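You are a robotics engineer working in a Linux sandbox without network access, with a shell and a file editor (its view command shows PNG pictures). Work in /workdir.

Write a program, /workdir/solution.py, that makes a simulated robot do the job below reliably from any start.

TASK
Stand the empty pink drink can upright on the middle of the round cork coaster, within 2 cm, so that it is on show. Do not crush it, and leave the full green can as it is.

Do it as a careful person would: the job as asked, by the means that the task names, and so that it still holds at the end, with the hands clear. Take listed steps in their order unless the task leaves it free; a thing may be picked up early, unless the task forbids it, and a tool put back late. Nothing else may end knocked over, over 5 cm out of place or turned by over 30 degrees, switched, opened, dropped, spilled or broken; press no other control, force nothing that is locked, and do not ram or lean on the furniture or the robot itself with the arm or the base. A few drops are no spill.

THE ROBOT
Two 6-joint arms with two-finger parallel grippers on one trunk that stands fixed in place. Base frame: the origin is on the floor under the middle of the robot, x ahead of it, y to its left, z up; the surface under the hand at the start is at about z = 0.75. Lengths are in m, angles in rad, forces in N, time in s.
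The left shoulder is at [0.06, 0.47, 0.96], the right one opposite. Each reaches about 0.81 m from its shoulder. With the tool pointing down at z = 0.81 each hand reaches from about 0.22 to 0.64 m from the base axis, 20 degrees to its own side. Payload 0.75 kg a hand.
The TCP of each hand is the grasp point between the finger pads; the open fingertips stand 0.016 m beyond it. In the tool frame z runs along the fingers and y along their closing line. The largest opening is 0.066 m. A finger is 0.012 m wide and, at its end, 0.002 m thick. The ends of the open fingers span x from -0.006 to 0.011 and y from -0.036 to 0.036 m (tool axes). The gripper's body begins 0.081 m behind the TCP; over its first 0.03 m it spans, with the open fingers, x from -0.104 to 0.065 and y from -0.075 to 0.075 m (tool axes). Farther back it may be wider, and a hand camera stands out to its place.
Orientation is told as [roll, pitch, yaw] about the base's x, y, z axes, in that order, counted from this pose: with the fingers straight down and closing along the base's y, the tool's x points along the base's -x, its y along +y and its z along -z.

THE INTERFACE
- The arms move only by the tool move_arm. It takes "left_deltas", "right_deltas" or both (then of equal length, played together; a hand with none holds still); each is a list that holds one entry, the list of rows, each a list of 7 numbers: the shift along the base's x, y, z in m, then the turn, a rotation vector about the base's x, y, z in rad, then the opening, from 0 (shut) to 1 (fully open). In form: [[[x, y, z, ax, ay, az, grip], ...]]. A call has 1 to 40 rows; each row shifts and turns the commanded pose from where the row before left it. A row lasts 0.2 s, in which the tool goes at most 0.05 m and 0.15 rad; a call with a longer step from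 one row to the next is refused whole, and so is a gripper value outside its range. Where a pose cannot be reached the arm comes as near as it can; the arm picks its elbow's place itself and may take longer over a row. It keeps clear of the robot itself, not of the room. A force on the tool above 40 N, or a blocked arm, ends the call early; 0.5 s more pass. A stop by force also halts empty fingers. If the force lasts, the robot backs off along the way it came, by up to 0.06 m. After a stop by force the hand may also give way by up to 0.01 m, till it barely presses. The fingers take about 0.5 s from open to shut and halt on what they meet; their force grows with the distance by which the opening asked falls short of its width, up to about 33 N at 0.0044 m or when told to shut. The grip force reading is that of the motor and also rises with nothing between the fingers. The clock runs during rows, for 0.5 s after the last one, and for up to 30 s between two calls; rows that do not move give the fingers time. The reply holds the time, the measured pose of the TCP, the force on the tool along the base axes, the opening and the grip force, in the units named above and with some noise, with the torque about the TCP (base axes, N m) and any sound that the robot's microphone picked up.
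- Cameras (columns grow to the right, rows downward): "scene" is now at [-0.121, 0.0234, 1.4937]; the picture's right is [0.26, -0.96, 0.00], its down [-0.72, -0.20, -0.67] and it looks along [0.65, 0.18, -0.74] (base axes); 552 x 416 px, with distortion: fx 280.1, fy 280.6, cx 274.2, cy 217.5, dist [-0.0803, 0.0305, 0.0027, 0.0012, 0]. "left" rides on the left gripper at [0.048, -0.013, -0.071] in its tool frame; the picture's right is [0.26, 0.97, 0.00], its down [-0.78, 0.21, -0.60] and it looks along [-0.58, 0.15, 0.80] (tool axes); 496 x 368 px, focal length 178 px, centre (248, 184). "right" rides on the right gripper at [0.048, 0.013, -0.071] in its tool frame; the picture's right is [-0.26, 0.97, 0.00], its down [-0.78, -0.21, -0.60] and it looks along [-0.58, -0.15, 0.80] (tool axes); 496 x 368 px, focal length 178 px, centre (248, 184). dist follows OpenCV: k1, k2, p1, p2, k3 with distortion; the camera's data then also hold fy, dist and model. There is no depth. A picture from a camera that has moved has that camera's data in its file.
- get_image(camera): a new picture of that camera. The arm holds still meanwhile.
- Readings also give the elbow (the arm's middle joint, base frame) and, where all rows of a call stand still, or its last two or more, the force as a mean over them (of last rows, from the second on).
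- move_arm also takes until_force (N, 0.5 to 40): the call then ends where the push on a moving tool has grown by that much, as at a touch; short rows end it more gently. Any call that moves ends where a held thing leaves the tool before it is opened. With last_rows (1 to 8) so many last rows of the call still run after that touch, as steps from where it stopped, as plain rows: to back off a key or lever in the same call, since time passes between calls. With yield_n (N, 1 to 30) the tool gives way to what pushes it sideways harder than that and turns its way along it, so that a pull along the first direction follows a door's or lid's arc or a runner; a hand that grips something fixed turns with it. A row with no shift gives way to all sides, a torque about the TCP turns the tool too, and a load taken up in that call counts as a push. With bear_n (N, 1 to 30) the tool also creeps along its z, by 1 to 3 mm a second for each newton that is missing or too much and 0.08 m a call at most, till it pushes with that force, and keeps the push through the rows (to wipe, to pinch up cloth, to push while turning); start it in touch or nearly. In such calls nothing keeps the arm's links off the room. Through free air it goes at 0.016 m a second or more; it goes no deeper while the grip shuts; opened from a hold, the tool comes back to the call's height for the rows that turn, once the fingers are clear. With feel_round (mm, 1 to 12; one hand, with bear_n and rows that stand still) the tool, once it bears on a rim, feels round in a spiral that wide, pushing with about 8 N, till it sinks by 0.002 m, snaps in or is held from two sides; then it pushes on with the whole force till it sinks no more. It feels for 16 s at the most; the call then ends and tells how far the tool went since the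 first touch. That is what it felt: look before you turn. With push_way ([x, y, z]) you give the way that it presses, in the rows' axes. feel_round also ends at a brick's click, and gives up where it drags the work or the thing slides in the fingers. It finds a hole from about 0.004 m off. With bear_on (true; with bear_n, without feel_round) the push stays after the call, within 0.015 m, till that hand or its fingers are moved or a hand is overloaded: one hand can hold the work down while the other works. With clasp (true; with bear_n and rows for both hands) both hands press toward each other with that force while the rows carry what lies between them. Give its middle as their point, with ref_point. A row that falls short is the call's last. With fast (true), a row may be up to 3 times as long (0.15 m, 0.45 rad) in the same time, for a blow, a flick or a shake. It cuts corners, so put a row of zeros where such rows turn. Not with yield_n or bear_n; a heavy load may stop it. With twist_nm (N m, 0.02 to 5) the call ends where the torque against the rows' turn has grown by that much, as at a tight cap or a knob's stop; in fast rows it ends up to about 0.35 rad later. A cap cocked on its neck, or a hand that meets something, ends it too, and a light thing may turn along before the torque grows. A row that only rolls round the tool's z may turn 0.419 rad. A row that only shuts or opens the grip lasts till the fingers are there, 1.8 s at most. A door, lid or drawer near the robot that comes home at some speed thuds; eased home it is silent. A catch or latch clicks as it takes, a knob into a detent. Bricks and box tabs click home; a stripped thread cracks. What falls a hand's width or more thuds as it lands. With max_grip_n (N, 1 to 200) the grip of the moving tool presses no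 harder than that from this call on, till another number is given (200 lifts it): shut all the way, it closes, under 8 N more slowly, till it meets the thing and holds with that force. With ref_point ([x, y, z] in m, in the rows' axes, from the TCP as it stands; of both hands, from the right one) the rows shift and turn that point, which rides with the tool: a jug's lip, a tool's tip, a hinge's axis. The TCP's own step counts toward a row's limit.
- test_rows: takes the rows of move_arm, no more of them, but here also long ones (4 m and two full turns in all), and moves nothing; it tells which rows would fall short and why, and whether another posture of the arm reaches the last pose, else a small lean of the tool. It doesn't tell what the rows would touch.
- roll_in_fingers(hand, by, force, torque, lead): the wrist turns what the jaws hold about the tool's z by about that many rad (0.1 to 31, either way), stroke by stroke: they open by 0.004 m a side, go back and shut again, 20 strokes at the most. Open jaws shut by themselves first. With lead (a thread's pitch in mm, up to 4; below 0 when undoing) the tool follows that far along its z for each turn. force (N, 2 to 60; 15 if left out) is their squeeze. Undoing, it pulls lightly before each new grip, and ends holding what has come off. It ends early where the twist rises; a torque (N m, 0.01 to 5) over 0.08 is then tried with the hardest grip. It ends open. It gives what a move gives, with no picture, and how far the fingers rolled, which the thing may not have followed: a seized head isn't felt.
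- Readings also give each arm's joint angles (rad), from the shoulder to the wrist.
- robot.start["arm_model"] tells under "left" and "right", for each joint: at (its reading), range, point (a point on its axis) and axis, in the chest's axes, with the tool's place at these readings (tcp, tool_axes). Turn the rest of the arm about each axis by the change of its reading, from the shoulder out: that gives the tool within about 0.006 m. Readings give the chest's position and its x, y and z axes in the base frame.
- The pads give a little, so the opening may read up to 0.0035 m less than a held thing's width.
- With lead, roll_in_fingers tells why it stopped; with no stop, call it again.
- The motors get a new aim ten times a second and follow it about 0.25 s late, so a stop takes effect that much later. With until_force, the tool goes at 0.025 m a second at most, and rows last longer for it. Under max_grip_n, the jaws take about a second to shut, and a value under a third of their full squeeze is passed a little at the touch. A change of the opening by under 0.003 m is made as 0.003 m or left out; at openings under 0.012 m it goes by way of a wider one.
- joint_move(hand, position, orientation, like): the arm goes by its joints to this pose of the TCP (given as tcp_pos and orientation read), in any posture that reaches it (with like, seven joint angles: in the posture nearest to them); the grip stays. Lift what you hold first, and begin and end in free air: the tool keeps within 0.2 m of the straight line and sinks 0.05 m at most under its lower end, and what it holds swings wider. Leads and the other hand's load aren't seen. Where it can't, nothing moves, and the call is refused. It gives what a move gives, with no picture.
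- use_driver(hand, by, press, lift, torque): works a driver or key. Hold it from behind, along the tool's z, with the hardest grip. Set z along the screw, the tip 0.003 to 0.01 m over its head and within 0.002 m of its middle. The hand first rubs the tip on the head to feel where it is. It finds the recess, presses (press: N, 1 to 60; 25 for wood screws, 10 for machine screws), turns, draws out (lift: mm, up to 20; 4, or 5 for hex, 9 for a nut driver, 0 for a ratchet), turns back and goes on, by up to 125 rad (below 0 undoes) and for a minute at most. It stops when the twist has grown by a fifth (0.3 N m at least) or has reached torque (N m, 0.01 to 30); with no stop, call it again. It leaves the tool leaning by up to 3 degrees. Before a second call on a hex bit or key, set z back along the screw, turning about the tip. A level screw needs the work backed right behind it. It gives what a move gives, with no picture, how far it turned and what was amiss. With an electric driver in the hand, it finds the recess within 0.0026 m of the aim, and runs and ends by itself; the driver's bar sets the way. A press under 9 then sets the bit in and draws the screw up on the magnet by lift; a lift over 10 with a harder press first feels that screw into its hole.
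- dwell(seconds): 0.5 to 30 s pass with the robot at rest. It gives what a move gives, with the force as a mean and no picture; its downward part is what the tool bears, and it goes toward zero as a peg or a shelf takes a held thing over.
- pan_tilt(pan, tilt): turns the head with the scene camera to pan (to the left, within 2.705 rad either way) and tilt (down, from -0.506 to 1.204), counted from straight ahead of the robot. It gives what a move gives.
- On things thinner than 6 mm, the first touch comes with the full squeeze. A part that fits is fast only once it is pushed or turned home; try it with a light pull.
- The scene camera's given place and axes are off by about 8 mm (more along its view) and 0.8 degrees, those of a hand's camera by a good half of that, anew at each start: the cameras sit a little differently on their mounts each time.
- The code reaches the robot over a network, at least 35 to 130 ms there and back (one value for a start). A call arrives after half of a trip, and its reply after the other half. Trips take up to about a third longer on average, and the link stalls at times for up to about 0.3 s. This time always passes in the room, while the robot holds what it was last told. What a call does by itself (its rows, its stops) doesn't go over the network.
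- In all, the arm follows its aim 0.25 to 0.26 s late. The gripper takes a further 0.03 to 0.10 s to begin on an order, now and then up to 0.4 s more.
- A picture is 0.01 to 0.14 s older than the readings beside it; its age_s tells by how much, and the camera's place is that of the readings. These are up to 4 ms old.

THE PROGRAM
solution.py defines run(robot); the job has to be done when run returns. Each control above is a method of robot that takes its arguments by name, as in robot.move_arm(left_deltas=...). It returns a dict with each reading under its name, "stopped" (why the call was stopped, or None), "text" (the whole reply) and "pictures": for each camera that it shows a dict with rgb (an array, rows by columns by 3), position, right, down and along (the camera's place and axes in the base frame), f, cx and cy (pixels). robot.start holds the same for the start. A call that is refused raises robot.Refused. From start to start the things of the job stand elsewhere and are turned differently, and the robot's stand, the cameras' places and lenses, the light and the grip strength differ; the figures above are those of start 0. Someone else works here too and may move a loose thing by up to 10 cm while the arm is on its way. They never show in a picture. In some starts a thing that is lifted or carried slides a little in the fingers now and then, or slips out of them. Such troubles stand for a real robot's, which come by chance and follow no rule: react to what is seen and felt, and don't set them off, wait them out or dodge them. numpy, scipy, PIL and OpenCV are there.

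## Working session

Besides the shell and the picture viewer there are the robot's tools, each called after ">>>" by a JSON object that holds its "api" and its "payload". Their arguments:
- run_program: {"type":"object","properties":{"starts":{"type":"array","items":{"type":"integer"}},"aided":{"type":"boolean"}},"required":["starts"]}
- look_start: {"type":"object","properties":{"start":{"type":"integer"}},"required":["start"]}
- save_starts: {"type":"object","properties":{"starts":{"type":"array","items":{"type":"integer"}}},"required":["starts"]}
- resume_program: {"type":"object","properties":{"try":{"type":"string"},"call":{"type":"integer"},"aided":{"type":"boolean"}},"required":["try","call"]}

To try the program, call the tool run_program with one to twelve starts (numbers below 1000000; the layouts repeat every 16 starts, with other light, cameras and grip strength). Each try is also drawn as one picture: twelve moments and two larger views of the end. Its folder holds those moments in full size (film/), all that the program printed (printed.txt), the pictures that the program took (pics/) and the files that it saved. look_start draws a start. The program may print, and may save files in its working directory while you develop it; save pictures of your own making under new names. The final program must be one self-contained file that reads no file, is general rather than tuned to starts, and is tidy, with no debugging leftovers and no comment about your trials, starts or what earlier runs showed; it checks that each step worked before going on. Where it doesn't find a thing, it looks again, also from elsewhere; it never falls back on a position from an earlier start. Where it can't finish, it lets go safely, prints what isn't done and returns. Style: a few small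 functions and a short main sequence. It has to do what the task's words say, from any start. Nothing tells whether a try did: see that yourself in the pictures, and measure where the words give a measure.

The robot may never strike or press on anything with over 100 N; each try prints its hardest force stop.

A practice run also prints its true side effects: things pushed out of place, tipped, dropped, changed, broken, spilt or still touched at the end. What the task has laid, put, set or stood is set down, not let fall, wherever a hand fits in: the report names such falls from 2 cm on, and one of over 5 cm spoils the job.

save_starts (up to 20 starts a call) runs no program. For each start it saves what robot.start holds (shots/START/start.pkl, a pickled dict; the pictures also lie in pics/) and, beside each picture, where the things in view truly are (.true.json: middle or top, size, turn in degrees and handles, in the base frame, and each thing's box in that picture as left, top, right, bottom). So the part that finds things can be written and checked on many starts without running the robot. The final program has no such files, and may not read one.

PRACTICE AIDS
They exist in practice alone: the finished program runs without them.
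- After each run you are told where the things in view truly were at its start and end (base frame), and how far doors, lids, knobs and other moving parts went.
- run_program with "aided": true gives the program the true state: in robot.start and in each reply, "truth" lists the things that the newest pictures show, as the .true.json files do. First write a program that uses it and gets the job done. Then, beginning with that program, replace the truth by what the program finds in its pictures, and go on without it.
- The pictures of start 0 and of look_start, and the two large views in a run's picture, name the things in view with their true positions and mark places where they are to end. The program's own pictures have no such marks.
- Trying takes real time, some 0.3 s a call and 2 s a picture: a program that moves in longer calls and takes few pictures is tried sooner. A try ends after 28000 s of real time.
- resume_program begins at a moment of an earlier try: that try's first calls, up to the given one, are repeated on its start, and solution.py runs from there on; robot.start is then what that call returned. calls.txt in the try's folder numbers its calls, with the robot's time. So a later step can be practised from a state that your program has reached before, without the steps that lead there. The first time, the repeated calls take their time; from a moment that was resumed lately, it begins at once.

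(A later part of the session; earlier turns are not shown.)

```bash
cd /workdir && cat dev/main.py
```

```text
"""Stand the empty pink can on the middle of the cork coaster.

The can is barely narrower than the open jaws and its tapered neck gives no hold. So each hand
camera is calibrated on its own fingers and steers them down either side of the can's wall.
"""
from collections import namedtuple
from functools import partial

import cv2
import numpy as np
from scipy.ndimage import gaussian_filter, map_coordinates
from scipy.optimize import least_squares
from scipy.spatial.transform import Rotation

DESK = 0.75
UP = np.array([0.0, 0.0, 1.0])
CAN_RADIUS, CAN_HEIGHT = 0.033, 0.115
PINK_BAND, GREEN_BAND = (0.004, 0.102), (0.004, 0.115)      # heights between which the cans are coloured
COASTER_RADIUS, COASTER_HEIGHT = 0.05, 0.006

SHOULDER = {"left": np.array([0.06, 0.47]), "right": np.array([0.06, -0.47])}
WRIST_REACH, WRIST_TO_TIP = 0.55, 0.218
TOOL_DOWN = np.diag([-1.0, 1.0, -1.0])
# Ways to hold the tool: leaning outward, which lengthens the reach, and turned off the line from the shoulder.
LEAN, TURN = np.reshape(np.meshgrid(np.arange(0.15, 0.81, 0.05), [0, -0.4, 0.4, -0.8, 0.8]), (2, -1))
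ATTITUDES = Rotation.from_euler("yz", np.c_[-LEAN, TURN]).as_matrix() @ TOOL_DOWN

# The gripper in tool axes: the middle between its tips, the +y finger's corners with the jaws shut,
# and the points of fingers and camera that stand out most with the jaws open.
TIP = np.array([0.002, 0.0, 0.018])
FINGER = np.array([[0.0152, 0.0156, -0.0188], [0.0069, 0.0009, 0.0187],
                   [-0.0028, 0.0002, 0.0171], [-0.0221, 0.0054, -0.0389]])
BULGES = np.array([[x, side * y, z] for side in (1, -1) for x, y, z in
                   [(0.015, 0.05, -0.019), (-0.015, 0.05, -0.019), (0.02, 0.065, -0.05), (0.064, 0.02, -0.058)]])
OPEN_GAP, LEAST_HELD_GAP = 0.066, 0.058

GRIP_FORCE, NIP_FORCES = 5, (8, 10, 12, 14)     # all too weak to dent the empty can
GRIP_DEPTH, LEAST_DEPTH = 0.032, 0.02       # fingertips below the can's top
CARRY_HEIGHT = 0.021                # clears flat things; the can would not fall far
TOLERANCE = 0.011                   # accepted distance from the coaster's middle

Pose = namedtuple("Pose", "foot axis")      # middle of a thing's underside, and its own up
Thing = namedtuple("Thing", "name colour purity outline sway least_score least_match")


class Setback(Exception):
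    """A step did not work; the hand lets go and the job starts again with a new look."""


def unit(v):
    return v / np.linalg.norm(v, axis=-1, keepdims=True)


def apart(a, b):
    """Distance along the desk."""
    return np.linalg.norm(a[..., :2] - b[..., :2], axis=-1)


# ---------------------------------------------------------------------------- seeing

class View:
    """A picture, its camera, and which of its pixels are not hidden."""

    def __init__(self, picture, position=None, axes=None):
        self.rgb = gaussian_filter(picture["rgb"].astype(float), (0.7, 0.7, 0))
        self.position = np.array(picture["position"]) if position is None else position
        self.axes = np.array([picture[k] for k in ("right", "down", "along")]) if axes is None else axes
        self.focal = np.array([picture["f"], picture.get("fy", picture["f"])])
        self.centre = np.array([picture["cx"], picture["cy"]]) - 0.5
        self.dist = picture.get("dist", np.zeros(5))
        self.visible = np.pad(np.ones(np.array(self.rgb.shape[:2]) - 6), 3)

    def project(self, points):
        q = (points - self.position) @ self.axes.T
        x, y = np.moveaxis(q[..., :2] / np.maximum(q[..., 2:], 1e-3), -1, 0)
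        k1, k2, p1, p2, k3 = self.dist
        r2 = x * x + y * y
        k = 1 + r2 * (k1 + r2 * (k2 + r2 * k3))
        bent = [x * k + 2 * p1 * x * y + p2 * (r2 + 2 * x * x), y * k + 2 * p2 * x * y + p1 * (r2 + 2 * y * y)]
        return np.stack(bent, -1) * self.focal + self.centre

    def hide(self, pixels, margin):
        hull = [cv2.convexHull(np.clip(pixels, -3000, 3000).round().astype(np.int32).reshape(-1, 2))]
        cv2.fillPoly(self.visible, hull, 0)
        cv2.polylines(self.visible, hull, True, 0, 2 * margin)

    def hide_can(self, can):
        rings = [circle(can.foot + h * can.axis, can.axis, CAN_RADIUS) for h in (0, CAN_HEIGHT - 0.005)]
        self.hide(self.project(np.array(rings)), 2)


def circle(middle, axis, radius):
    """Four arcs of points round an axis, anticlockwise seen from its end."""
    first = unit(np.cross([0, 1, 0], axis))
    angle = np.linspace(0, 2 * np.pi, 64, endpoint=False).reshape(4, 16, 1)
    return middle[..., None, None, :] + radius * (np.cos(angle) * first + np.sin(angle) * np.cross(axis, first))


def coaster_outline(view, foot, axis):
    return view.project(circle(foot + 0.8 * COASTER_HEIGHT * axis, axis, COASTER_RADIUS))[..., ::-1, :]


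def can_outline(band, view, foot, axis):
    """Border of a can's coloured wall in the picture: upper arc, side, lower arc, side."""
    foot = foot[..., None, None, :]
    towards = view.position - foot
    towards = towards - (towards @ axis)[..., None] * axis
    distance = np.linalg.norm(towards, axis=-1, keepdims=True)
    t, one = np.linspace(-0.95, 0.95, 16), np.ones(16)
    angle = np.array([t, one, -t, -one])[..., None] * np.arccos(np.minimum(CAN_RADIUS / distance, 0.99))
    height = np.interp(np.array([one, -t, -one, t]), [-1, 1], band)[..., None]
    radial = (np.cos(angle) * towards + np.sin(angle) * np.cross(axis, towards)) / distance
    return view.project(foot + CAN_RADIUS * radial + height * axis)


def finger_outline(view, shift, turn):
    """Edges of the open fingers in a view given in tool axes, with its camera shifted and turned."""
    corners = FINGER + [0, OPEN_GAP / 2, 0]
    t = np.linspace(0.04, 0.94, 12)[:, None]
    edges = np.array([a + t * (b - a) for a, b in zip(corners[1:], corners[:-1])])
    edges = np.concatenate([edges, edges[:, ::-1] * [1, -1, 1]])
    rays = edges - view.position - shift[..., None, None, :]
    return view.project(view.position + rays @ Rotation.from_rotvec(turn).as_matrix())


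PINK_CAN = Thing("pink can", lambda r, g, b: np.minimum(r + b - 2 * g, 1.5 * (r - g)), 0.16,
                 partial(can_outline, PINK_BAND), 0.06, 0.3, 0.6)
GREEN_CAN = Thing("green can", lambda r, g, b: 2 * (g - np.maximum(r, b)), 0.1,
                  partial(can_outline, GREEN_BAND), 0.06, 0.25, 0.0)
COASTER = Thing("coaster", lambda r, g, b: np.minimum(r - b, 2 * (g - b)) * r / 400, 0.025,
                coaster_outline, 0.015, 0.6, 0.8)


def sample(image, pixels):
    return map_coordinates(image, [pixels[..., 1], pixels[..., 0]], order=1)


def outward(curves):
    along = unit(np.gradient(curves, axis=-2) + 1e-9)
    return np.stack([along[..., 1], -along[..., 0]], -1)


def fit_edges(image, visible, outline, guess, prior, spread, reaches, contrast):
    """Adjust parameters until outline(parameters) lies on edges that are bright on the inside.

    Returns them, with the share of the visible outline that found its edge.
    """
    for reach in reaches:
        curves = outline(guess)
        pixels, out = curves.reshape(-1, 1, 2), outward(curves).reshape(-1, 1, 2)
        probes = pixels + np.arange(-reach, reach + 0.1, 0.2)[:, None] * out
        step = (sample(image, probes - out) - sample(image, probes + out)) * (sample(visible, probes) > 0.99)
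        edges = probes[np.arange(len(probes)), step.argmax(1)]
        seen = sample(visible, pixels[:, 0]) > 0.99
        good = seen & (step.max(1) > contrast)

        def misses(x):
            return ((outline(x).reshape(-1, 2) - edges) * out[:, 0]).sum(1)[good]

        guess = least_squares(lambda x: np.r_[2 * misses(x), (x - prior) / spread], guess, x_scale=spread,
                              loss="soft_l1" if reach > 3 else "cauchy").x
    return guess, np.sum(np.abs(misses(guess)) < 1) / max(seen.sum(), 0.3 * len(seen))


def calibrate(view, darkness):
    """Where a hand's camera truly sits in tool axes (position, axes), from the open fingers."""
    steps = np.arange(-0.016, 0.0161, 0.0016)
    shifts = np.stack(np.meshgrid(steps, steps, steps), -1).reshape(-1, 3)
    curves = finger_outline(view, shifts, np.zeros(3))
    out = 2 * outward(curves)
    score = np.clip(sample(darkness, curves - out) - sample(darkness, curves + out), -0.3, 0.3).mean((1, 2))
    x, matched = fit_edges(darkness, view.visible, lambda x: finger_outline(view, x[:3], x[3:]),
                           np.r_[shifts[score.argmax()], 0, 0, 0], np.zeros(6), np.repeat([0.005, 0.006], 3),
                           (3, 2, 1.5), 0.03)
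    LOG.append('cal %.2f %s' % (matched, mm(x[:3])))  #D
    return view.position + x[:3], view.axes @ Rotation.from_rotvec(x[3:]).as_matrix().T


def search(view, thing, feet, axis):
    """Of the given places, that where the thing's outline has most of its colour inside and least outside."""
    colour = thing.colour(*np.moveaxis(view.rgb, -1, 0))
    mask = (colour > np.maximum(thing.purity * view.rgb.sum(2), 18)).astype(float)
    curves = thing.outline(view, feet, axis)
    size = curves.std((1, 2)).mean(-1)[:, None, None, None]
    pixels, out = curves[:, :, 1::2], outward(curves)[:, :, 1::2] * size
    seen = sample(view.visible, pixels)
    fit = sum(sample(mask, pixels - k * out) - sample(mask, pixels + k * out) for k in (0.2, 0.5)) / 2
    score = (fit * seen).mean((1, 2)) / np.maximum(seen.mean((1, 2)), 0.4)
    return feet[score.argmax()], score.max(), colour


def grid(middle, xs, ys, zs=(0,)):
    return middle + np.stack(np.meshgrid(xs, ys, zs), -1).reshape(-1, 3)


def find(view, thing):
    """A thing that stands anywhere on the desk, roughly; None if this view doesn't show it."""
    feet = grid(DESK * UP, np.arange(0.2, 0.75, 0.008), np.arange(-0.6, 0.6, 0.008))
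    foot, score, colour = search(view, thing, feet, UP)
    if thing is GREEN_CAN:          # its label breaks up the outline
        LOG.append('green %.2f' % score)  #D
        return Pose(foot, UP) if score > thing.least_score else None
    xy, matched = fit_edges(colour, view.visible, lambda x: thing.outline(view, np.r_[x, DESK], UP),
                            foot[:2], foot[:2], np.full(2, 0.02), (3, 2), 5)
    LOG.append('%s %.2f %.2f' % (thing.name, score, matched))  #D
    return Pose(np.r_[xy, DESK], UP) if score > 0.35 and matched > 0.5 else None


def measure(view, thing, expected, within, sink=0.0):
    """The exact pose of a thing near where it is expected, or up to `sink` lower; None if not seen."""
    steps = np.arange(-within, within + 1e-6, 0.005)
    feet = grid(expected.foot, steps, steps, -np.arange(0, sink + 1e-6, 0.005))
    foot, score, colour = search(view, thing, feet, expected.axis)
    guess = np.r_[foot, expected.axis[:2] / expected.axis[2]]
    x, matched = fit_edges(colour, view.visible, lambda x: thing.outline(view, x[:3], unit(np.r_[x[3:], 1])),
                           guess, guess, np.r_[0.03, 0.03, 0.012, thing.sway, thing.sway], (10, 6, 4, 2, 2), 5)
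    LOG.append('%s %.2f %.2f' % (thing.name, score, matched))  #D
    pose = Pose(x[:3], unit(np.r_[x[3:], 1]))
    likely = np.linalg.norm(pose.axis - expected.axis) < 6 * thing.sway
    return pose if likely and score > thing.least_score and matched > thing.least_match else None


# ---------------------------------------------------------------------------- moving

def turn_between(a, b):
    return Rotation.from_matrix(b @ a.T).as_rotvec()


def tilting(a, b):
    """The shortest rotation that takes direction a to direction b."""
    return Rotation.align_vectors([b], [a])[0].as_matrix()


class Hand:
    """One arm with its gripper and camera. Places are those of the point between the fingertips."""

    def __init__(self, robot, side):
        self.robot, self.side, self.shoulder = robot, side, SHOULDER[side]
        self.opening, self.finger_pictures = 1.0, []
        self.read(robot.start)
        picture = robot.start["pictures"][side]
        given = View(picture)
        self.given_mount = self.mount = (given.position - self.tcp) @ self.axes, given.axes @ self.axes
        self.view(picture)

    def read(self, reply):
        self.tcp = np.array(reply[self.side + "_tcp_pos"])
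        self.axes = Rotation.from_euler("xyz", reply[self.side + "_orientation"]).as_matrix() @ TOOL_DOWN
        self.tip = self.tcp + self.axes @ TIP
        self.gap = reply[self.side + "_finger_gap"]
        self.reply = reply  #D

    def view(self, picture):
        if self.is_open():
            given = View(picture, *self.given_mount)
            self.finger_pictures.append(-np.log(given.rgb.mean(2) + 10))
            self.mount = calibrate(given, np.mean(self.finger_pictures, 0))
        view = View(picture, self.tcp + self.axes @ self.mount[0], self.mount[1] @ self.axes.T)
        for side in (1, -1):
            corners = view.project(self.tcp + (FINGER + [0, self.gap / 2, 0]) * [1, side, 1] @ self.axes.T)
            corners[[0, 3]] += 3 * (corners[[0, 3]] - corners[[1, 2]])
            view.hide(corners, 3)
        return view

    def look(self):
        return self.view(self.robot.get_image(camera=self.side)["pictures"][self.side])

    def step(self, shift=np.zeros(3), turn=np.zeros(3), pace=0.03, **options):
        """Shift and turn the tool, `pace` metres a row; tell whether that ran to its end."""
        count = int(np.clip(np.ceil(max(np.linalg.norm(shift) / pace, np.linalg.norm(turn) / 0.12)), 1, 39))
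        rows = np.array([[*shift / count, *turn / count, self.opening]] * count + [[0] * 6 + [self.opening]])
        reply = self.robot.move_arm(**{self.side + "_deltas": [rows.tolist()]}, **options)
        self.read(reply)
        if reply["stopped"]: print('SETBACK stop:', reply["stopped"])  #D
        return not reply["stopped"]

    def go(self, tip, axes, pace=0.03, within=0.004, tries=3):
        """Move to a pose, and again by what the joints' friction has left of the way; False if stopped."""
        for _ in range(tries):
            if not self.step(tip - axes @ TIP - self.tcp, turn_between(self.axes, axes), pace):
                return False
            if np.linalg.norm(tip - self.tip) < within and np.linalg.norm(turn_between(self.axes, axes)) < 0.02:
                break
        return True

    def set_jaws(self, opening, force=GRIP_FORCE):
        self.opening = opening
        self.step(max_grip_n=force)
        self.step()

    def is_open(self):
        return self.opening == 1 and self.gap > OPEN_GAP - 0.0007

    def open_jaws(self):
        """The jaws leave out very small changes: if they stay on the can, nip it a little and try again."""
        self.set_jaws(1.0)
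        for force in NIP_FORCES:
            if not self.is_open():
                print('NIP', force, self.gap)  #D
                self.set_jaws(0.0, force)
                self.set_jaws(1.0)
        return self.is_open()

    def holds(self):
        return self.opening == 0 and self.gap > LEAST_HELD_GAP

    def bearing(self, point):
        """The turn about the vertical from straight ahead to the line from the shoulder to a point."""
        away = point[:2] - self.shoulder
        return Rotation.from_euler("z", np.arctan2(away[1], away[0])).as_matrix()

    def overreach(self, point, attitude):
        """By how much the arm would be stretched beyond ease with its fingertips at a point."""
        wrist = point - WRIST_TO_TIP * (self.bearing(point) @ attitude)[..., 2]
        return np.maximum(apart(wrist, self.shoulder) - WRIST_REACH, 0)

    def park(self):
        """Go to this arm's own side, high over the cans and out of the head camera's way."""
        home = np.array([0.29, 0.85 * self.shoulder[1], DESK + 0.24])
        if np.linalg.norm(home - self.tip) > 0.03:
            self.go(home, self.bearing(home) @ TOOL_DOWN, tries=1)


# ---------------------------------------------------------------------------- planning

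def views(robot, hands):
    """Views of the desk, one after another for as long as they are asked for."""
    for pan in (0.0, 0.4, -0.4):
        robot.pan_tilt(pan=pan, tilt=0.95)
        yield View(robot.get_image(camera="scene")["pictures"]["scene"])
    for hand in hands:
        yield hand.look()


def survey(robot, hands):
    """Park the hands; find the pink can, the coaster and, if it is there, the green can."""
    for hand in hands:
        hand.park()
    can = coaster = green = None
    for view in views(robot, hands):
        can_here = find(view, PINK_CAN)
        if can_here:
            view.hide_can(can_here)
        can, coaster, green = can or can_here, coaster or find(view, COASTER), green or find(view, GREEN_CAN)
        note('survey', can=can, coaster=coaster, green=green)  #D
        if can and coaster and green:
            break
    if not (can and coaster):
        raise Setback("no standing pink can was found" if coaster else "the coaster was not found")
    return can, coaster, green


def best_attitude(hand, green, *feet):
    """The least awkward way for a hand to hold the can at all these places: (awkwardness, attitude)."""
    cost = LEAN + 3 * np.maximum(LEAN - 0.5, 0) + 0.15 * np.abs(TURN)
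    for foot in feet:
        tip = foot + (CAN_HEIGHT - GRIP_DEPTH) * UP
        cost = cost + 20 * hand.overreach(tip, ATTITUDES)
        if green:
            bulges = tip + (BULGES - TIP) @ (hand.bearing(tip) @ ATTITUDES).swapaxes(1, 2)
            room = np.maximum(apart(bulges, green.foot) - CAN_RADIUS, bulges[..., 2] - DESK - CAN_HEIGHT)
            cost = cost + 20 * np.maximum(0.022 - room.min(1), 0)
    return cost.min(), ATTITUDES[cost.argmin()]


def plan(hands, can, coaster, green):
    """The hand, its attitude and, if it can't well reach the coaster, a spot where the other takes over."""
    choices = []
    for hand, other in (hands, hands[::-1]):
        choices.append((*best_attitude(hand, green, can.foot, coaster.foot), hand, None))
        for spot in np.linspace(can.foot, coaster.foot, 20):
            if apart(spot, coaster.foot) > COASTER_RADIUS + CAN_RADIUS + 0.015 and apart(spot, can.foot) > 0.04:
                first, attitude = best_attitude(hand, green, can.foot, spot)
                second = best_attitude(other, green, spot, coaster.foot)[0]
                choices.append((max(first, second) + 0.1 * (first + second) + 0.25, attitude, hand, Pose(spot, UP)))
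    cost, attitude, hand, spot = min(choices, key=lambda choice: choice[0])
    print('PLAN', hand.side, 'cost %.2f' % cost, 'lean/turn', Rotation.from_matrix(attitude @ TOOL_DOWN).as_euler('yzx')[:2].round(2), spot and mm(spot.foot))  #D
    return hand, attitude, spot


# ---------------------------------------------------------------------------- the job

def depth(hand, can):
    """How far below the can's top the fingertips are."""
    return CAN_HEIGHT - (hand.tip - can.foot) @ can.axis


def straddle(hand, can, attitude):
    """Bring the open fingers down on both sides of the can's wall, looking before each step."""
    # Height of the fingertips over the can's top, and the sideways miss allowed before going lower.
    stages = [(0.07, 0.03), (0.035, 0.006), (0.012, 0.003), (-0.002, 0.0016), (-0.017, 0.003), (-GRIP_DEPTH, 0.003)]
    stage = 0
    for _ in range(20):
        height, allowed = stages[stage]
        axes = tilting(UP, can.axis) @ hand.bearing(can.foot) @ attitude
        behind = max(height - 0.03, 0) * axes[:, 0]         # from behind, the wall is seen better
        if not hand.go(can.foot + (CAN_HEIGHT + height) * can.axis + behind, axes, 0.03 if height > 0.02 else 0.004,
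                       within=max(allowed, 0.002), tries=2 if -0.01 < height < 0.05 else 1):
            raise Setback("the hand was stopped on its way to the can")
        before, can = can, measure(hand.look(), PINK_CAN, can, 0.14)
        note('straddle %d' % stage, hand, can=can)  #D
        if can is None or apart(can.foot, before.foot) > (0.04 if stage == 0 else 0.015):
            raise Setback("the can is no longer where it was")
        ahead, aside, _ = (can.foot + (CAN_HEIGHT - depth(hand, can)) * can.axis - hand.tip) @ hand.axes
        if abs(aside) < allowed and stage < len(stages) - 1:
            stage += 1
        elif abs(aside) < allowed and abs(ahead) < 0.004 and depth(hand, can) > GRIP_DEPTH - 0.005:
            return can
    raise Setback("the fingers could not be lined up with the can")


def grip(hand, can):
    """Shut the jaws gently; return where the can then is."""
    hand.set_jaws(0.0)
    can = measure(hand.look(), PINK_CAN, can, 0.01)
    note('shut', hand, can=can)  #D
    if not (can and hand.holds()):
        raise Setback("the fingers did not take hold of the can")
    return can


def move_can(hand, can, aim, pace, **accuracy):
    """Move the held can to a pose. Return where it then is, the view of it, and whether all went well."""
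    held = Pose((can.foot - hand.tip) @ hand.axes, can.axis @ hand.axes)
    axes = hand.bearing(aim.foot) @ hand.bearing(can.foot).T @ tilting(can.axis, aim.axis) @ hand.axes
    arrived = hand.go(aim.foot - axes @ held.foot, axes, pace, **accuracy)
    if not arrived:
        hand.step()
    view = hand.look()
    expected = Pose(hand.tip + hand.axes @ held.foot, hand.axes @ held.axis)
    seen = measure(view, PINK_CAN, expected, 0.01, 0.025)
    note('held', hand, can=seen, aim=aim)  #D
    if not hand.holds():
        raise Setback("the can has slipped out of the fingers")
    can = seen or expected
    view.hide_can(can)
    return can, view, arrived and seen is not None and depth(hand, can) > LEAST_DEPTH


def next_stop(start, goal, green):
    """The next point on the way, which bends round the green can."""
    way = (goal - start) * [1, 1, 0]
    stop = start + way * min(1, 0.05 / max(np.linalg.norm(way), 1e-6))
    if green and apart(stop, green.foot) < min(0.1, apart(goal, green.foot)):
        stop = stop + unit((stop - green.foot) * [1, 1, 0]) * (0.1 - apart(stop, green.foot))
    return stop


def carry(hand, can, attitude, coaster, spot, green):
    """Carry the can low over the desk to the coaster, or to the given spot, while the hold is good.

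    Returns where the can is and where it is to be set down.
    """
    desk, upright, stop = can.foot[2], can.axis, can.foot
    for _ in range(20):
        can, view, well = move_can(hand, can, Pose(np.r_[stop[:2], desk + CARRY_HEIGHT], upright), 0.01)
        seen = measure(view, COASTER, Pose(np.r_[coaster.foot[:2], desk], upright), 0.14)
        note('coaster', coaster=seen)  #D
        if seen and apart(seen.foot, can.foot) < 0.12:
            desk = seen.foot[2]
        coaster = seen or coaster
        goal = (spot or coaster).foot
        if can.foot[2] > desk + 0.6 * CARRY_HEIGHT:
            stop = next_stop(can.foot, goal, green)
        if not well or apart(can.foot, goal) < 0.005 or hand.overreach(stop, attitude) > 0.025:
            break
    place = goal if apart(can.foot, goal) < 0.005 else can.foot
    on_coaster = apart(place, coaster.foot) < COASTER_RADIUS + CAN_RADIUS - 0.005
    return can, Pose(np.r_[place[:2], desk + COASTER_HEIGHT * on_coaster], upright)


def set_down(hand, can, place):
    """Lower the can slowly until it stands."""
    can, _, _ = move_can(hand, can, Pose(place.foot + 0.005 * UP, place.axis), 0.004, within=0.003, tries=2)
    move_can(hand, can, Pose(place.foot - 0.002 * UP, place.axis), 0.002, within=0.003, tries=2)


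def let_go(hand):
    """Open the jaws and draw them back, clear of the cans; tell whether they opened."""
    if not hand.open_jaws():
        return False
    note('opened', hand)  #D
    tip, axes = hand.tip, hand.axes
    for back in (0.015, 0.08):
        hand.go(tip - back * axes[:, 2], axes, 0.006, tries=2)
        note('risen', hand)  #D
    return True


def transfer(hand, attitude, can, coaster, spot, green):
    """Take the can and stand it on the coaster or the spot. The places are those of the survey."""
    held = grip(hand, straddle(hand, can, attitude))
    shift = held.foot - can.foot        # how this arm's readings differ from the survey
    coaster, spot, green = (thing and Pose(thing.foot + shift, UP) for thing in (coaster, spot, green))
    set_down(hand, *carry(hand, held, attitude, coaster, spot, green))


def run(robot):
    hands = [Hand(robot, side) for side in SHOULDER]
    for rounds_left in reversed(range(9)):
        hand, trouble = None, "the can is not on the middle of the coaster"
        try:
            can, coaster, green = survey(robot, hands)
            if apart(can.foot, coaster.foot) < TOLERANCE:
                print("The pink can stands on the middle of the coaster.")
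                return
            if rounds_left:
                hand, attitude, spot = plan(hands, can, coaster, green)
                transfer(hand, attitude, can, coaster, spot, green)
        except (Setback, robot.Refused) as setback:
            trouble = str(setback)
            print('SETBACK', trouble)  #D
        if hand and not let_go(hand):
            trouble = "the jaws would not open"
            break
    print("Not done:", trouble)
```

```bash
cd /workdir && cat dev/debug.py dev/build.sh dev/report.py; ls runs dev
```

```text
LOG = []
def mm(v): return str(np.round(np.array(v)*1e3,1).tolist()).replace(', ',' ')
def note(tag, hand=None, **poses):
    o=tag
    for k,p in poses.items():
        if p is None: o+=f' {k}=None';continue
        o+=f' {k}={mm(p.foot)}'
        if p.axis is not UP and k!='aim': o+='/'+mm(np.degrees(p.axis[:2])/1e3)
        if hand and k=='can':
            r=p.foot+CAN_HEIGHT*p.axis-hand.tip;d=r@p.axis;r=r-d*p.axis
            o+=' off(x %.1f y %.1f d %.1f)'%(r@unit(np.cross(hand.axes[:,1],-p.axis))*1e3,r@hand.axes[:,1]*1e3,d*1e3)
    if hand:
        o+=' gap %.1f/%.1f F%s t%.0f'%(hand.gap*1e3,hand.reply[hand.side+'_gripper_force'],str([round(f) for f in hand.reply[hand.side+'_wrist_force']]).replace(', ',' '),hand.reply['clock'])
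        for t in hand.reply.get('truth',[]):
            if t['name']=='empty drink can': o+=' TRUE%s %d'%(mm(t['centre']).replace('.0',''),t['tilt'])
    print(o,'|',';'.join(LOG));LOG.clear()
_run=run
def run(robot):
    import io,contextlib,sys
    buf=io.StringIO()
    try:
        with contextlib.redirect_stdout(buf): _run(robot)
    finally:
        open('log.txt','w').write(buf.getvalue())
        print('\n'.join(l[:150] for l in buf.getvalue().splitlines() if l.startswith(('PLAN','SETBACK','The','Not'))))
#!/bin/sh
cd /workdir
if [ "$1" = final ]; then grep -v '  #D$' dev/main.py > solution.py; else cat dev/main.py dev/debug.py $1 > solution.py; fi
python3 -c "import ast;ast.parse(open('solution.py').read())"
import sys,glob,re,os
# one line per run: rounds, setbacks, time
for d in sorted(glob.glob('runs/*')):
    n=int(os.path.basename(d)[:3])
    if not(int(sys.argv[1])<=n<=int(sys.argv[2])): continue
    L=open(d+'/log.txt').read().splitlines() if os.path.exists(d+'/log.txt') else []
    tr=[list(map(int,m.groups())) for l in L for m in [re.search(r'TRUE\[(-?\d+) (-?\d+) (-?\d+)\] (\d+)',l)] if m]
    F=[sum(int(x)**2 for x in m.groups())**.5 for l in L for m in [re.search(r'F\[(-?\d+) (-?\d+) (-?\d+)\]',l)] if m]
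    sv=[l for l in L if l.startswith('survey')]
    m=re.search(r'can=\[(\S+) (\S+) \S+ coaster=\[(\S+) (\S+)',sv[-1]) if sv else None
    last='(%.1f %.1f)'%(float(m[1])-float(m[3]),float(m[2])-float(m[4])) if m else None
    print(os.path.basename(d),'plans',sum(l.startswith('PLAN') for l in L),'straddle',sum(l.startswith('straddle') for l in L),'held',sum(l.startswith('held') for l in L),
      'cNone',sum('coaster coaster=None' in l for l in L),'nip',[l.split()[1] for l in L if l.startswith('NIP')],'mingap',min([float(m[1]) for l in L for m in [re.search(r'gap ([0-9.]+)/',l)] if m],default=None),'maxtilt',max([t[3] for t in tr],default=None),'maxF %.0f'%max(F,default=0),'scene',last,[l[8:40] for l in L if l.startswith('SETBACK')])
dev:
arm.py
build.sh
canfit.py
colors.py
debug.py
exp2.py
exp3.py
exp4.py
exp5.py
exp6.py
exp7.py
finger.pkl
fingerfit.py
layouts.png
layouts.py
m.png
main.py
main_v1.py
mont.py
plans.py
report.py
test_scene.py
vision.py

runs:
002_start0
003_start4
004_start4
005_start1
005_start3
006_start0
007_start8
008_start4
009_start101
009_start103
009_start106
009_start107
009_start109
009_start99
010_start103
011_start0
011_start101
011_start103
012_start103
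013_start103
014_start107
015_start101
015_start103
015_start106
015_start107
015_start109
015_start112
015_start113
015_start99
016_start112
017_start112
```

```bash
cd /workdir && cat dev/exp6.py; echo -----; cat dev/exp7.py; echo ----; cat runs/017_start112/log.txt | tail -30; echo; cat runs/015_start101/log.txt
```

```text
def _run(robot):
    S='right' if robot.start['right_finger_gap']<0.0655 else 'left'
    def rows(gs,**k):
        r=robot.move_arm(**{S+'_deltas':[[[0]*6+[g/66] for g in gs]]},**k)
        return rd(r)
    def rd(r):
        rd.gap=r[S+'_finger_gap']*1e3;rd.r=r
        return ' %.1f/%.1f'%(rd.gap,r[S+'_gripper_force'])
    def stick(f):
        return rows([0,0],max_grip_n=f)+rows([0,0])
    tests={'c':lambda:rows([0,0],max_grip_n=1)+rows([66,66]),
      'cc':lambda:rows([0,0],max_grip_n=1)+rows([0,0])+rows([66,66],max_grip_n=1),
      'o':lambda:rows([66,66],max_grip_n=1)}
    for n,f in [('c',5),('c',5),('c',4),('c',6),('c',5),('cc',5),('cc',5),('cc',4),('o',5),('c',5),('c',3),('o',3),('o',2),('o',1),('c',5)]:
        s=stick(f)
        print('The',n,f,s,'|',tests[n]())
-----

def _run(robot):
    def t(g,n=2,**k):
        r=robot.move_arm(right_deltas=[[[0]*6+[g/66]]*n],left_deltas=[[[0]*6+[g/66]]*n],**k)
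        return '%.1f/%.1f'%(r['left_finger_gap']*1e3,r['right_finger_gap']*1e3)
    o='The up:'
    for g in (65.2,64.8,64.4,64,63.6,63.2,62.8):
        t(50);o+=' %s>%s'%(t(g),t(66))
    print(o)
    o='The down:'
    for g in (65.2,64.8,64.4,64,63.6,63.2,62.8):
        t(50);t(66);o+=' %s>%s'%(t(g),t(66))
    print(o)
    o='The mid:'
    for g in (40.5,41,41.5,42,42.5,43,39,38.5,38,37.5):
        t(20);t(40);o+=' %g>%s'%(g,t(g))
    print(o)
----
The c 5  64.7/5.4 64.7/4.9 |  65.0/3.2 66.1/0.0
The c 5  64.4/4.6 64.4/5.0 |  64.7/3.2 66.1/0.0
The c 4  64.4/5.1 64.4/5.2 |  65.0/3.6 66.1/0.1
The c 6  64.4/4.8 64.4/4.9 |  64.7/3.9 66.1/0.0
The c 5  64.4/4.9 64.4/5.0 |  64.7/3.9 66.1/0.2
The cc 5  64.4/4.3 64.4/5.2 |  64.7/3.7 64.7/3.7 66.1/0.1
The cc 5  64.4/4.9 64.4/4.7 |  64.7/3.6 64.7/3.9 66.1/0.0
The cc 4  64.4/5.1 64.4/5.2 |  64.7/3.5 64.7/3.5 66.1/0.0
The o 5  64.4/4.6 64.4/4.6 |  64.4/5.2
The c 5  64.4/4.6 64.4/4.5 |  64.7/3.1 66.1/0.1
The c 3  64.4/4.8 64.4/5.5 |  64.7/3.6 66.1/0.0
The o 3  64.4/4.6 64.4/4.7 |  64.4/4.4
The o 2  64.4/4.7 64.4/4.2 |  64.4/4.4
The o 1  64.7/3.7 64.7/3.7 |  66.1/0.0
The c 5  64.4/4.5 64.4/4.8 |  64.7/3.3 66.1/0.0

survey can=[487.7 -105.7 750.0] coaster=[431.1 196.5 750.0] green=[400.0 -200.0 750.0] | cal 0.94 [-3.3 0.6 9.5];cal 0.99 [2.9 -2.8 5.2];pink can 0.77 0.86;coaster 0.99 1.00;green 0.65
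PLAN right cost 0.72 lean/turn [-0.3  0. ] [469.8 -10.2 750.0]
straddle 0 can=[490.7 -104.0 751.6]/[-2.2 0.7] off(x -47.0 y 3.9 d -52.2) gap 65.9/0.3 F[-13 -13 -2] t11 TRUE[486 -107 807] 0 | cal 0.99 [3.0 -3.1 5.2];pink can 0.75 0.91
straddle 1 can=[491.4 -105.2 752.2]/[-2.0 0.9] off(x -3.4 y -0.8 d -33.2) gap 65.9/0.0 F[-15 -14 -2] t13 TRUE[486 -107 807] 0 | cal 0.97 [3.0 -3.2 5.3];pink can 0.70 0.89
straddle 2 can=[490.7 -105.0 751.5]/[-1.9 0.9] off(x 1.7 y 0.1 d -14.1) gap 65.9/0.1 F[-13 -11 0] t15 TRUE[486 -107 807] 0 | cal 0.96 [3.0 -3.1 5.2];pink can 0.70 0.89
straddle 3 can=[490.1 -104.2 751.5]/[-2.1 0.9] off(x -1.5 y 1.2 d 4.6) gap 65.9/0.1 F[5 4 4] t18 TRUE[486 -107 807] 0 | cal 0.97 [2.9 -2.8 5.2];pink can 0.76 0.91
straddle 4 can=[490.4 -104.3 751.1]/[-2.0 0.8] off(x 0.8 y 0.5 d 13.5) gap 65.9/0.1 F[3 2 6] t20 TRUE[486 -107 807] 0 | cal 0.99 [3.0 -2.7 5.3];pink can 0.77 0.89
straddle 5 can=[490.9 -104.4 750.9]/[-2.1 0.7] off(x -0.7 y 0.2 d 32.6) gap 65.9/0.1 F[5 4 5] t23 TRUE[488 -109 807] 0 | cal 0.99 [3.0 -2.7 5.3];pink can 0.96 1.00
shut can=[491.1 -104.2 749.8]/[-2.1 0.9] off(x -1.4 y 0.1 d 32.3) gap 64.7/5.6 F[0 0 5] t26 TRUE[487 -108 807] 0 | pink can 0.96 1.00
held can=[494.2 -100.7 771.6]/[-3.5 -0.9] off(x -2.0 y 0.1 d 32.8) aim=[491.1 -104.2 770.8] gap 64.7/5.1 F[0 0 -7] t30 TRUE[489 -106 829] 2 | pink can 0.96 1.00
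coaster coaster=[423.8 191.3 742.9]/[-1.9 0.8] | coaster 1.00 1.00
held can=[484.0 -51.6 771.2]/[-2.3 0.8] off(x -2.1 y 0.1 d 32.8) aim=[483.1 -52.0 770.8] gap 64.7/5.4 F[-15 -17 -1] t33 TRUE[480 -56 829] 0 | pink can 0.96 1.00
coaster coaster=[427.6 190.5 746.3]/[-2.6 0.7] | coaster 0.99 1.00
held can=[473.3 -9.3 771.3]/[-2.2 0.7] off(x -2.0 y 0.1 d 32.8) aim=[473.2 -8.8 770.8] gap 64.7/5.7 F[-19 -23 -3] t35 TRUE[470 -13 829] 0 | pink can 0.96 1.00
coaster coaster=[429.8 192.3 747.3]/[-2.4 0.5] | coaster 1.00 0.97
held can=[472.7 -7.8 757.0]/[-1.8 0.8] off(x -2.0 y 0.1 d 32.8) aim=[473.2 -8.8 754.8] gap 64.7/5.9 F[-6 -9 2] t38 TRUE[470 -12 815] 0 | pink can 0.96 1.00
held can=[473.7 -6.4 749.8]/[-2.0 0.6] off(x -2.0 y 0.1 d 32.8) aim=[473.2 -8.8 747.8] gap 64.7/5.0 F[0 2 6] t40 TRUE[471 -11 807] 0 | pink can 0.96 1.00
opened gap 65.9/0.0 F[-1 -1 4] t42 TRUE[471 -11 808] 0 | 
risen gap 65.9/0.0 F[12 14 -5] t45 TRUE[471 -11 807] 0 | 
risen gap 65.9/0.0 F[1 -1 -9] t48 TRUE[471 -11 807] 0 | 
survey can=[471.9 -8.3 750.0] coaster=[431.0 196.7 750.0] green=[400.0 -200.0 750.0] | pink can 0.75 0.88;coaster 0.99 1.00;green 0.65
PLAN left cost 0.40 lean/turn [-0.4  0. ] None
straddle 0 can=[475.5 -9.4 751.1]/[-2.6 -1.3] off(x -43.7 y -6.6 d -53.0) gap 65.9/0.1 F[-14 17 -3] t57 TRUE[471 -11 807] 0 | cal 0.94 [-3.5 0.7 9.3];pink can 0.77 0.91
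straddle 1 can=[529.5 -21.0 752.6]/[-3.1 -1.7] off(x -49.0 y 31.9 d -31.8) gap 65.9/0.1 F[-16 21 -2] t59 TRUE[518 -20 807] 0 | cal 0.93 [-3.4 0.7 9.3];pink can 0.80 0.92
SETBACK the can is no longer where it was
opened gap 65.9/0.0 F[-13 18 -2] t61 TRUE[536 -23 807] 0 | 
risen gap 65.9/0.0 F[17 -24 -1] t64 TRUE[536 -23 807] 0 | 
risen gap 65.9/0.1 F[10 -12 -3] t68 TRUE[536 -23 807] 0 | 
survey can=[537.6 -19.6 750.0] coaster=[431.0 196.8 750.0] green=[400.0 -200.0 750.0] | pink can 0.73 0.86;coaster 0.99 1.00;green 0.65
PLAN left cost 1.09 lean/turn [-0.5  0. ] None
straddle 0 can=[539.8 -21.3 749.9]/[-2.6 -1.6] off(x -43.2 y -10.0 d -44.8) gap 65.9/0.0 F[-17 18 -4] t78 TRUE[536 -23 807] 0 | cal 0.93 [-3.4 0.7 9.4];pink can 0.77 0.89
straddle 1 can=[540.5 -20.1 750.3]/[-1.9 -2.4] off(x -5.4 y 2.2 d -31.0) gap 65.9/0.1 F[-21 24 -3] t80 TRUE[536 -23 807] 0 | cal 0.96 [-3.4 0.7 9.4];pink can 0.68 0.89
straddle 2 can=[540.5 -21.1 750.7]/[-2.1 -2.3] off(x -1.0 y 1.0 d -11.7) gap 65.9/0.1 F[-21 23 -2] t82 TRUE[536 -23 807] 0 | cal 0.93 [-3.5 0.6 9.5];pink can 0.68 0.90
straddle 3 can=[539.0 -21.3 749.5]/[-1.8 -2.5] off(x 0.6 y -1.2 d 2.8) gap 65.9/0.1 F[1 -3 6] t85 TRUE[536 -23 807] 0 | cal 0.94 [-3.5 0.6 9.5];pink can 0.74 0.90
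straddle 4 can=[539.4 -22.2 749.5]/[-2.2 -2.3] off(x -0.4 y -0.2 d 15.7) gap 65.9/0.1 F[2 -5 5] t87 TRUE[537 -23 807] 0 | cal 0.93 [-3.5 0.5 9.6];pink can 0.81 0.94
straddle 5 can=[540.0 -22.5 750.3]/[-2.7 -1.7] off(x -1.3 y -0.6 d 35.5) gap 65.9/0.2 F[0 0 4] t89 TRUE[538 -21 807] 0 | cal 0.93 [-3.5 0.5 9.6];pink can 1.00 0.96
shut can=[540.5 -22.8 749.8]/[-2.6 -1.8] off(x -1.8 y 0.1 d 35.3) gap 63.4/5.8 F[0 -1 5] t92 TRUE[538 -21 807] 0 | pink can 1.00 1.00
held can=[540.6 -21.9 760.4]/[-2.9 -1.5] off(x -2.2 y 0.1 d 35.8) aim=[540.5 -22.8 770.8] gap 63.4/5.3 F[7 -8 -7] t96 TRUE[538 -20 818] 0 | pink can 1.00 0.98
coaster coaster=None | coaster 0.00 0.00
held can=[544.3 -26.5 770.8]/[-3.7 -0.7] off(x -2.2 y 0.1 d 35.8) aim=[540.6 -21.9 754.8] gap 63.4/4.9 F[-17 18 -3] t99 TRUE[541 -24 828] 2 | pink can 1.00 0.98
held can=[539.6 -22.5 750.0]/[-2.5 -1.9] off(x -2.2 y 0.0 d 35.9) aim=[540.6 -21.9 747.8] gap 63.4/5.0 F[-11 11 5] t104 TRUE[537 -21 807] 0 | pink can 1.00 0.98
NIP 8 0.0634
NIP 10 0.0634
opened gap 65.9/0.1 F[-12 13 2] t115 TRUE[538 -22 807] 0 | 
risen gap 65.9/0.0 F[14 -16 -6] t119 TRUE[538 -22 807] 0 | 
risen gap 65.9/0.1 F[21 -23 0] t123 TRUE[538 -22 807] 0 | 
survey can=[538.7 -18.5 750.0] coaster=[431.0 196.7 750.0] green=[400.0 -200.0 750.0] | pink can 0.73 0.89;coaster 0.99 1.00;green 0.65
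PLAN left cost 1.09 lean/turn [-0.5  0. ] None
straddle 0 can=[541.8 -20.0 750.7]/[-2.8 -1.5] off(x -41.3 y -7.4 d -47.6) gap 65.9/0.0 F[-18 18 -3] t133 TRUE[538 -22 807] 0 | cal 0.94 [-3.5 0.5 9.6];pink can 0.77 0.92
straddle 1 can=[541.5 -18.7 749.5]/[-1.9 -2.5] off(x -5.1 y 1.7 d -31.4) gap 65.9/0.1 F[-22 24 -3] t134 TRUE[538 -22 807] 0 | cal 0.94 [-3.5 0.6 9.6];pink can 0.69 0.89
straddle 2 can=[541.0 -19.6 749.7]/[-1.8 -2.4] off(x -2.0 y -0.2 d -12.0) gap 65.9/0.1 F[-23 25 -2] t137 TRUE[538 -22 807] 0 | cal 0.96 [-3.5 0.5 9.6];pink can 0.68 0.90
straddle 3 can=[540.7 -20.3 749.7]/[-2.0 -2.4] off(x -0.7 y 0.4 d 1.1) gap 65.9/0.0 F[-17 18 0] t139 TRUE[538 -22 807] 0 | cal 0.93 [-3.5 0.4 9.6];pink can 0.74 0.92
straddle 4 can=[540.1 -21.4 749.2]/[-2.0 -2.3] off(x 1.1 y -0.7 d 16.9) gap 65.9/0.1 F[6 -7 4] t141 TRUE[538 -22 807] 0 | cal 0.93 [-3.5 0.5 9.6];pink can 0.80 0.94
straddle 5 can=[539.7 -22.3 749.8]/[-2.4 -2.0] off(x 0.4 y -0.7 d 30.2) gap 65.9/0.0 F[5 -7 4] t143 TRUE[538 -21 807] 0 | cal 0.93 [-3.5 0.4 9.7];pink can 0.98 1.00
shut can=[540.9 -20.8 749.3]/[-2.4 -2.1] off(x -0.3 y 0.0 d 32.2) gap 63.2/5.5 F[-17 20 0] t146 TRUE[538 -20 808] 0 | pink can 1.00 1.00
held can=[541.2 -20.8 762.5]/[-2.4 -2.2] off(x -0.5 y 0.1 d 32.2) aim=[540.9 -20.8 770.3] gap 63.2/6.1 F[24 -25 -1] t150 TRUE[538 -20 821] 0 | pink can 1.00 0.98
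coaster coaster=None | coaster 0.00 0.00
held can=[518.4 21.8 771.3]/[-2.3 -2.0] off(x -0.4 y 0.1 d 32.3) aim=[518.8 23.9 770.3] gap 63.2/5.6 F[20 -21 -3] t152 TRUE[515 24 829] 0 | pink can 0.99 0.98
coaster coaster=None | coaster 0.00 0.00
held can=[497.7 66.6 776.3]/[-2.8 -1.9] off(x -0.4 y 0.0 d 32.3) aim=[496.3 66.7 770.3] gap 63.2/6.1 F[1 -2 0] t156 TRUE[494 69 834] 1 | pink can 0.99 0.98
coaster coaster=None | coaster 0.00 0.00
held can=[475.5 110.8 769.2]/[-2.2 -2.0] off(x -0.5 y 0.1 d 32.2) aim=[475.2 111.2 770.3] gap 63.2/5.9 F[13 -12 -4] t159 TRUE[473 113 828] 0 | pink can 0.89 0.96
coaster coaster=None | coaster 0.44 0.00
held can=[454.1 155.6 773.1]/[-2.7 -1.9] off(x -0.4 y 0.1 d 32.3) aim=[453.0 155.4 770.3] gap 63.2/5.8 F[12 -10 -3] t162 TRUE[450 158 831] 1 | pink can 0.92 1.00
coaster coaster=None | coaster 0.61 0.11
held can=[432.0 193.2 770.4]/[-2.6 -2.0] off(x -0.5 y 0.0 d 32.3) aim=[433.2 194.4 770.3] gap 63.2/6.3 F[13 -10 -5] t165 TRUE[428 196 828] 1 | pink can 0.99 1.00
coaster coaster=None | coaster 0.39 0.50
held can=[435.2 192.2 766.2]/[-2.9 -1.5] off(x -0.6 y 0.0 d 32.1) aim=[433.2 194.4 760.3] gap 63.2/5.8 F[-1 0 4] t168 TRUE[431 196 824] 1 | pink can 0.99 1.00
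held can=[432.7 193.6 755.5]/[-2.3 -2.0] off(x -0.6 y 0.0 d 32.2) aim=[433.2 194.4 753.3] gap 63.2/6.2 F[1 -1 7] t170 TRUE[429 197 814] 0 | pink can 0.98 1.00
opened gap 65.9/0.0 F[-4 4 4] t172 TRUE[430 197 813] 0 | 
risen gap 65.9/0.0 F[12 -10 -6] t175 TRUE[430 197 813] 0 | 
risen gap 65.9/0.2 F[10 -11 -2] t180 TRUE[430 197 813] 0 | 
survey can=[433.4 203.7 750.0] coaster=[430.2 197.2 750.0] green=[400.0 -200.0 750.0] | pink can 0.65 0.86;coaster 0.84 1.00;green 0.65
The pink can stands on the middle of the coaster.
```

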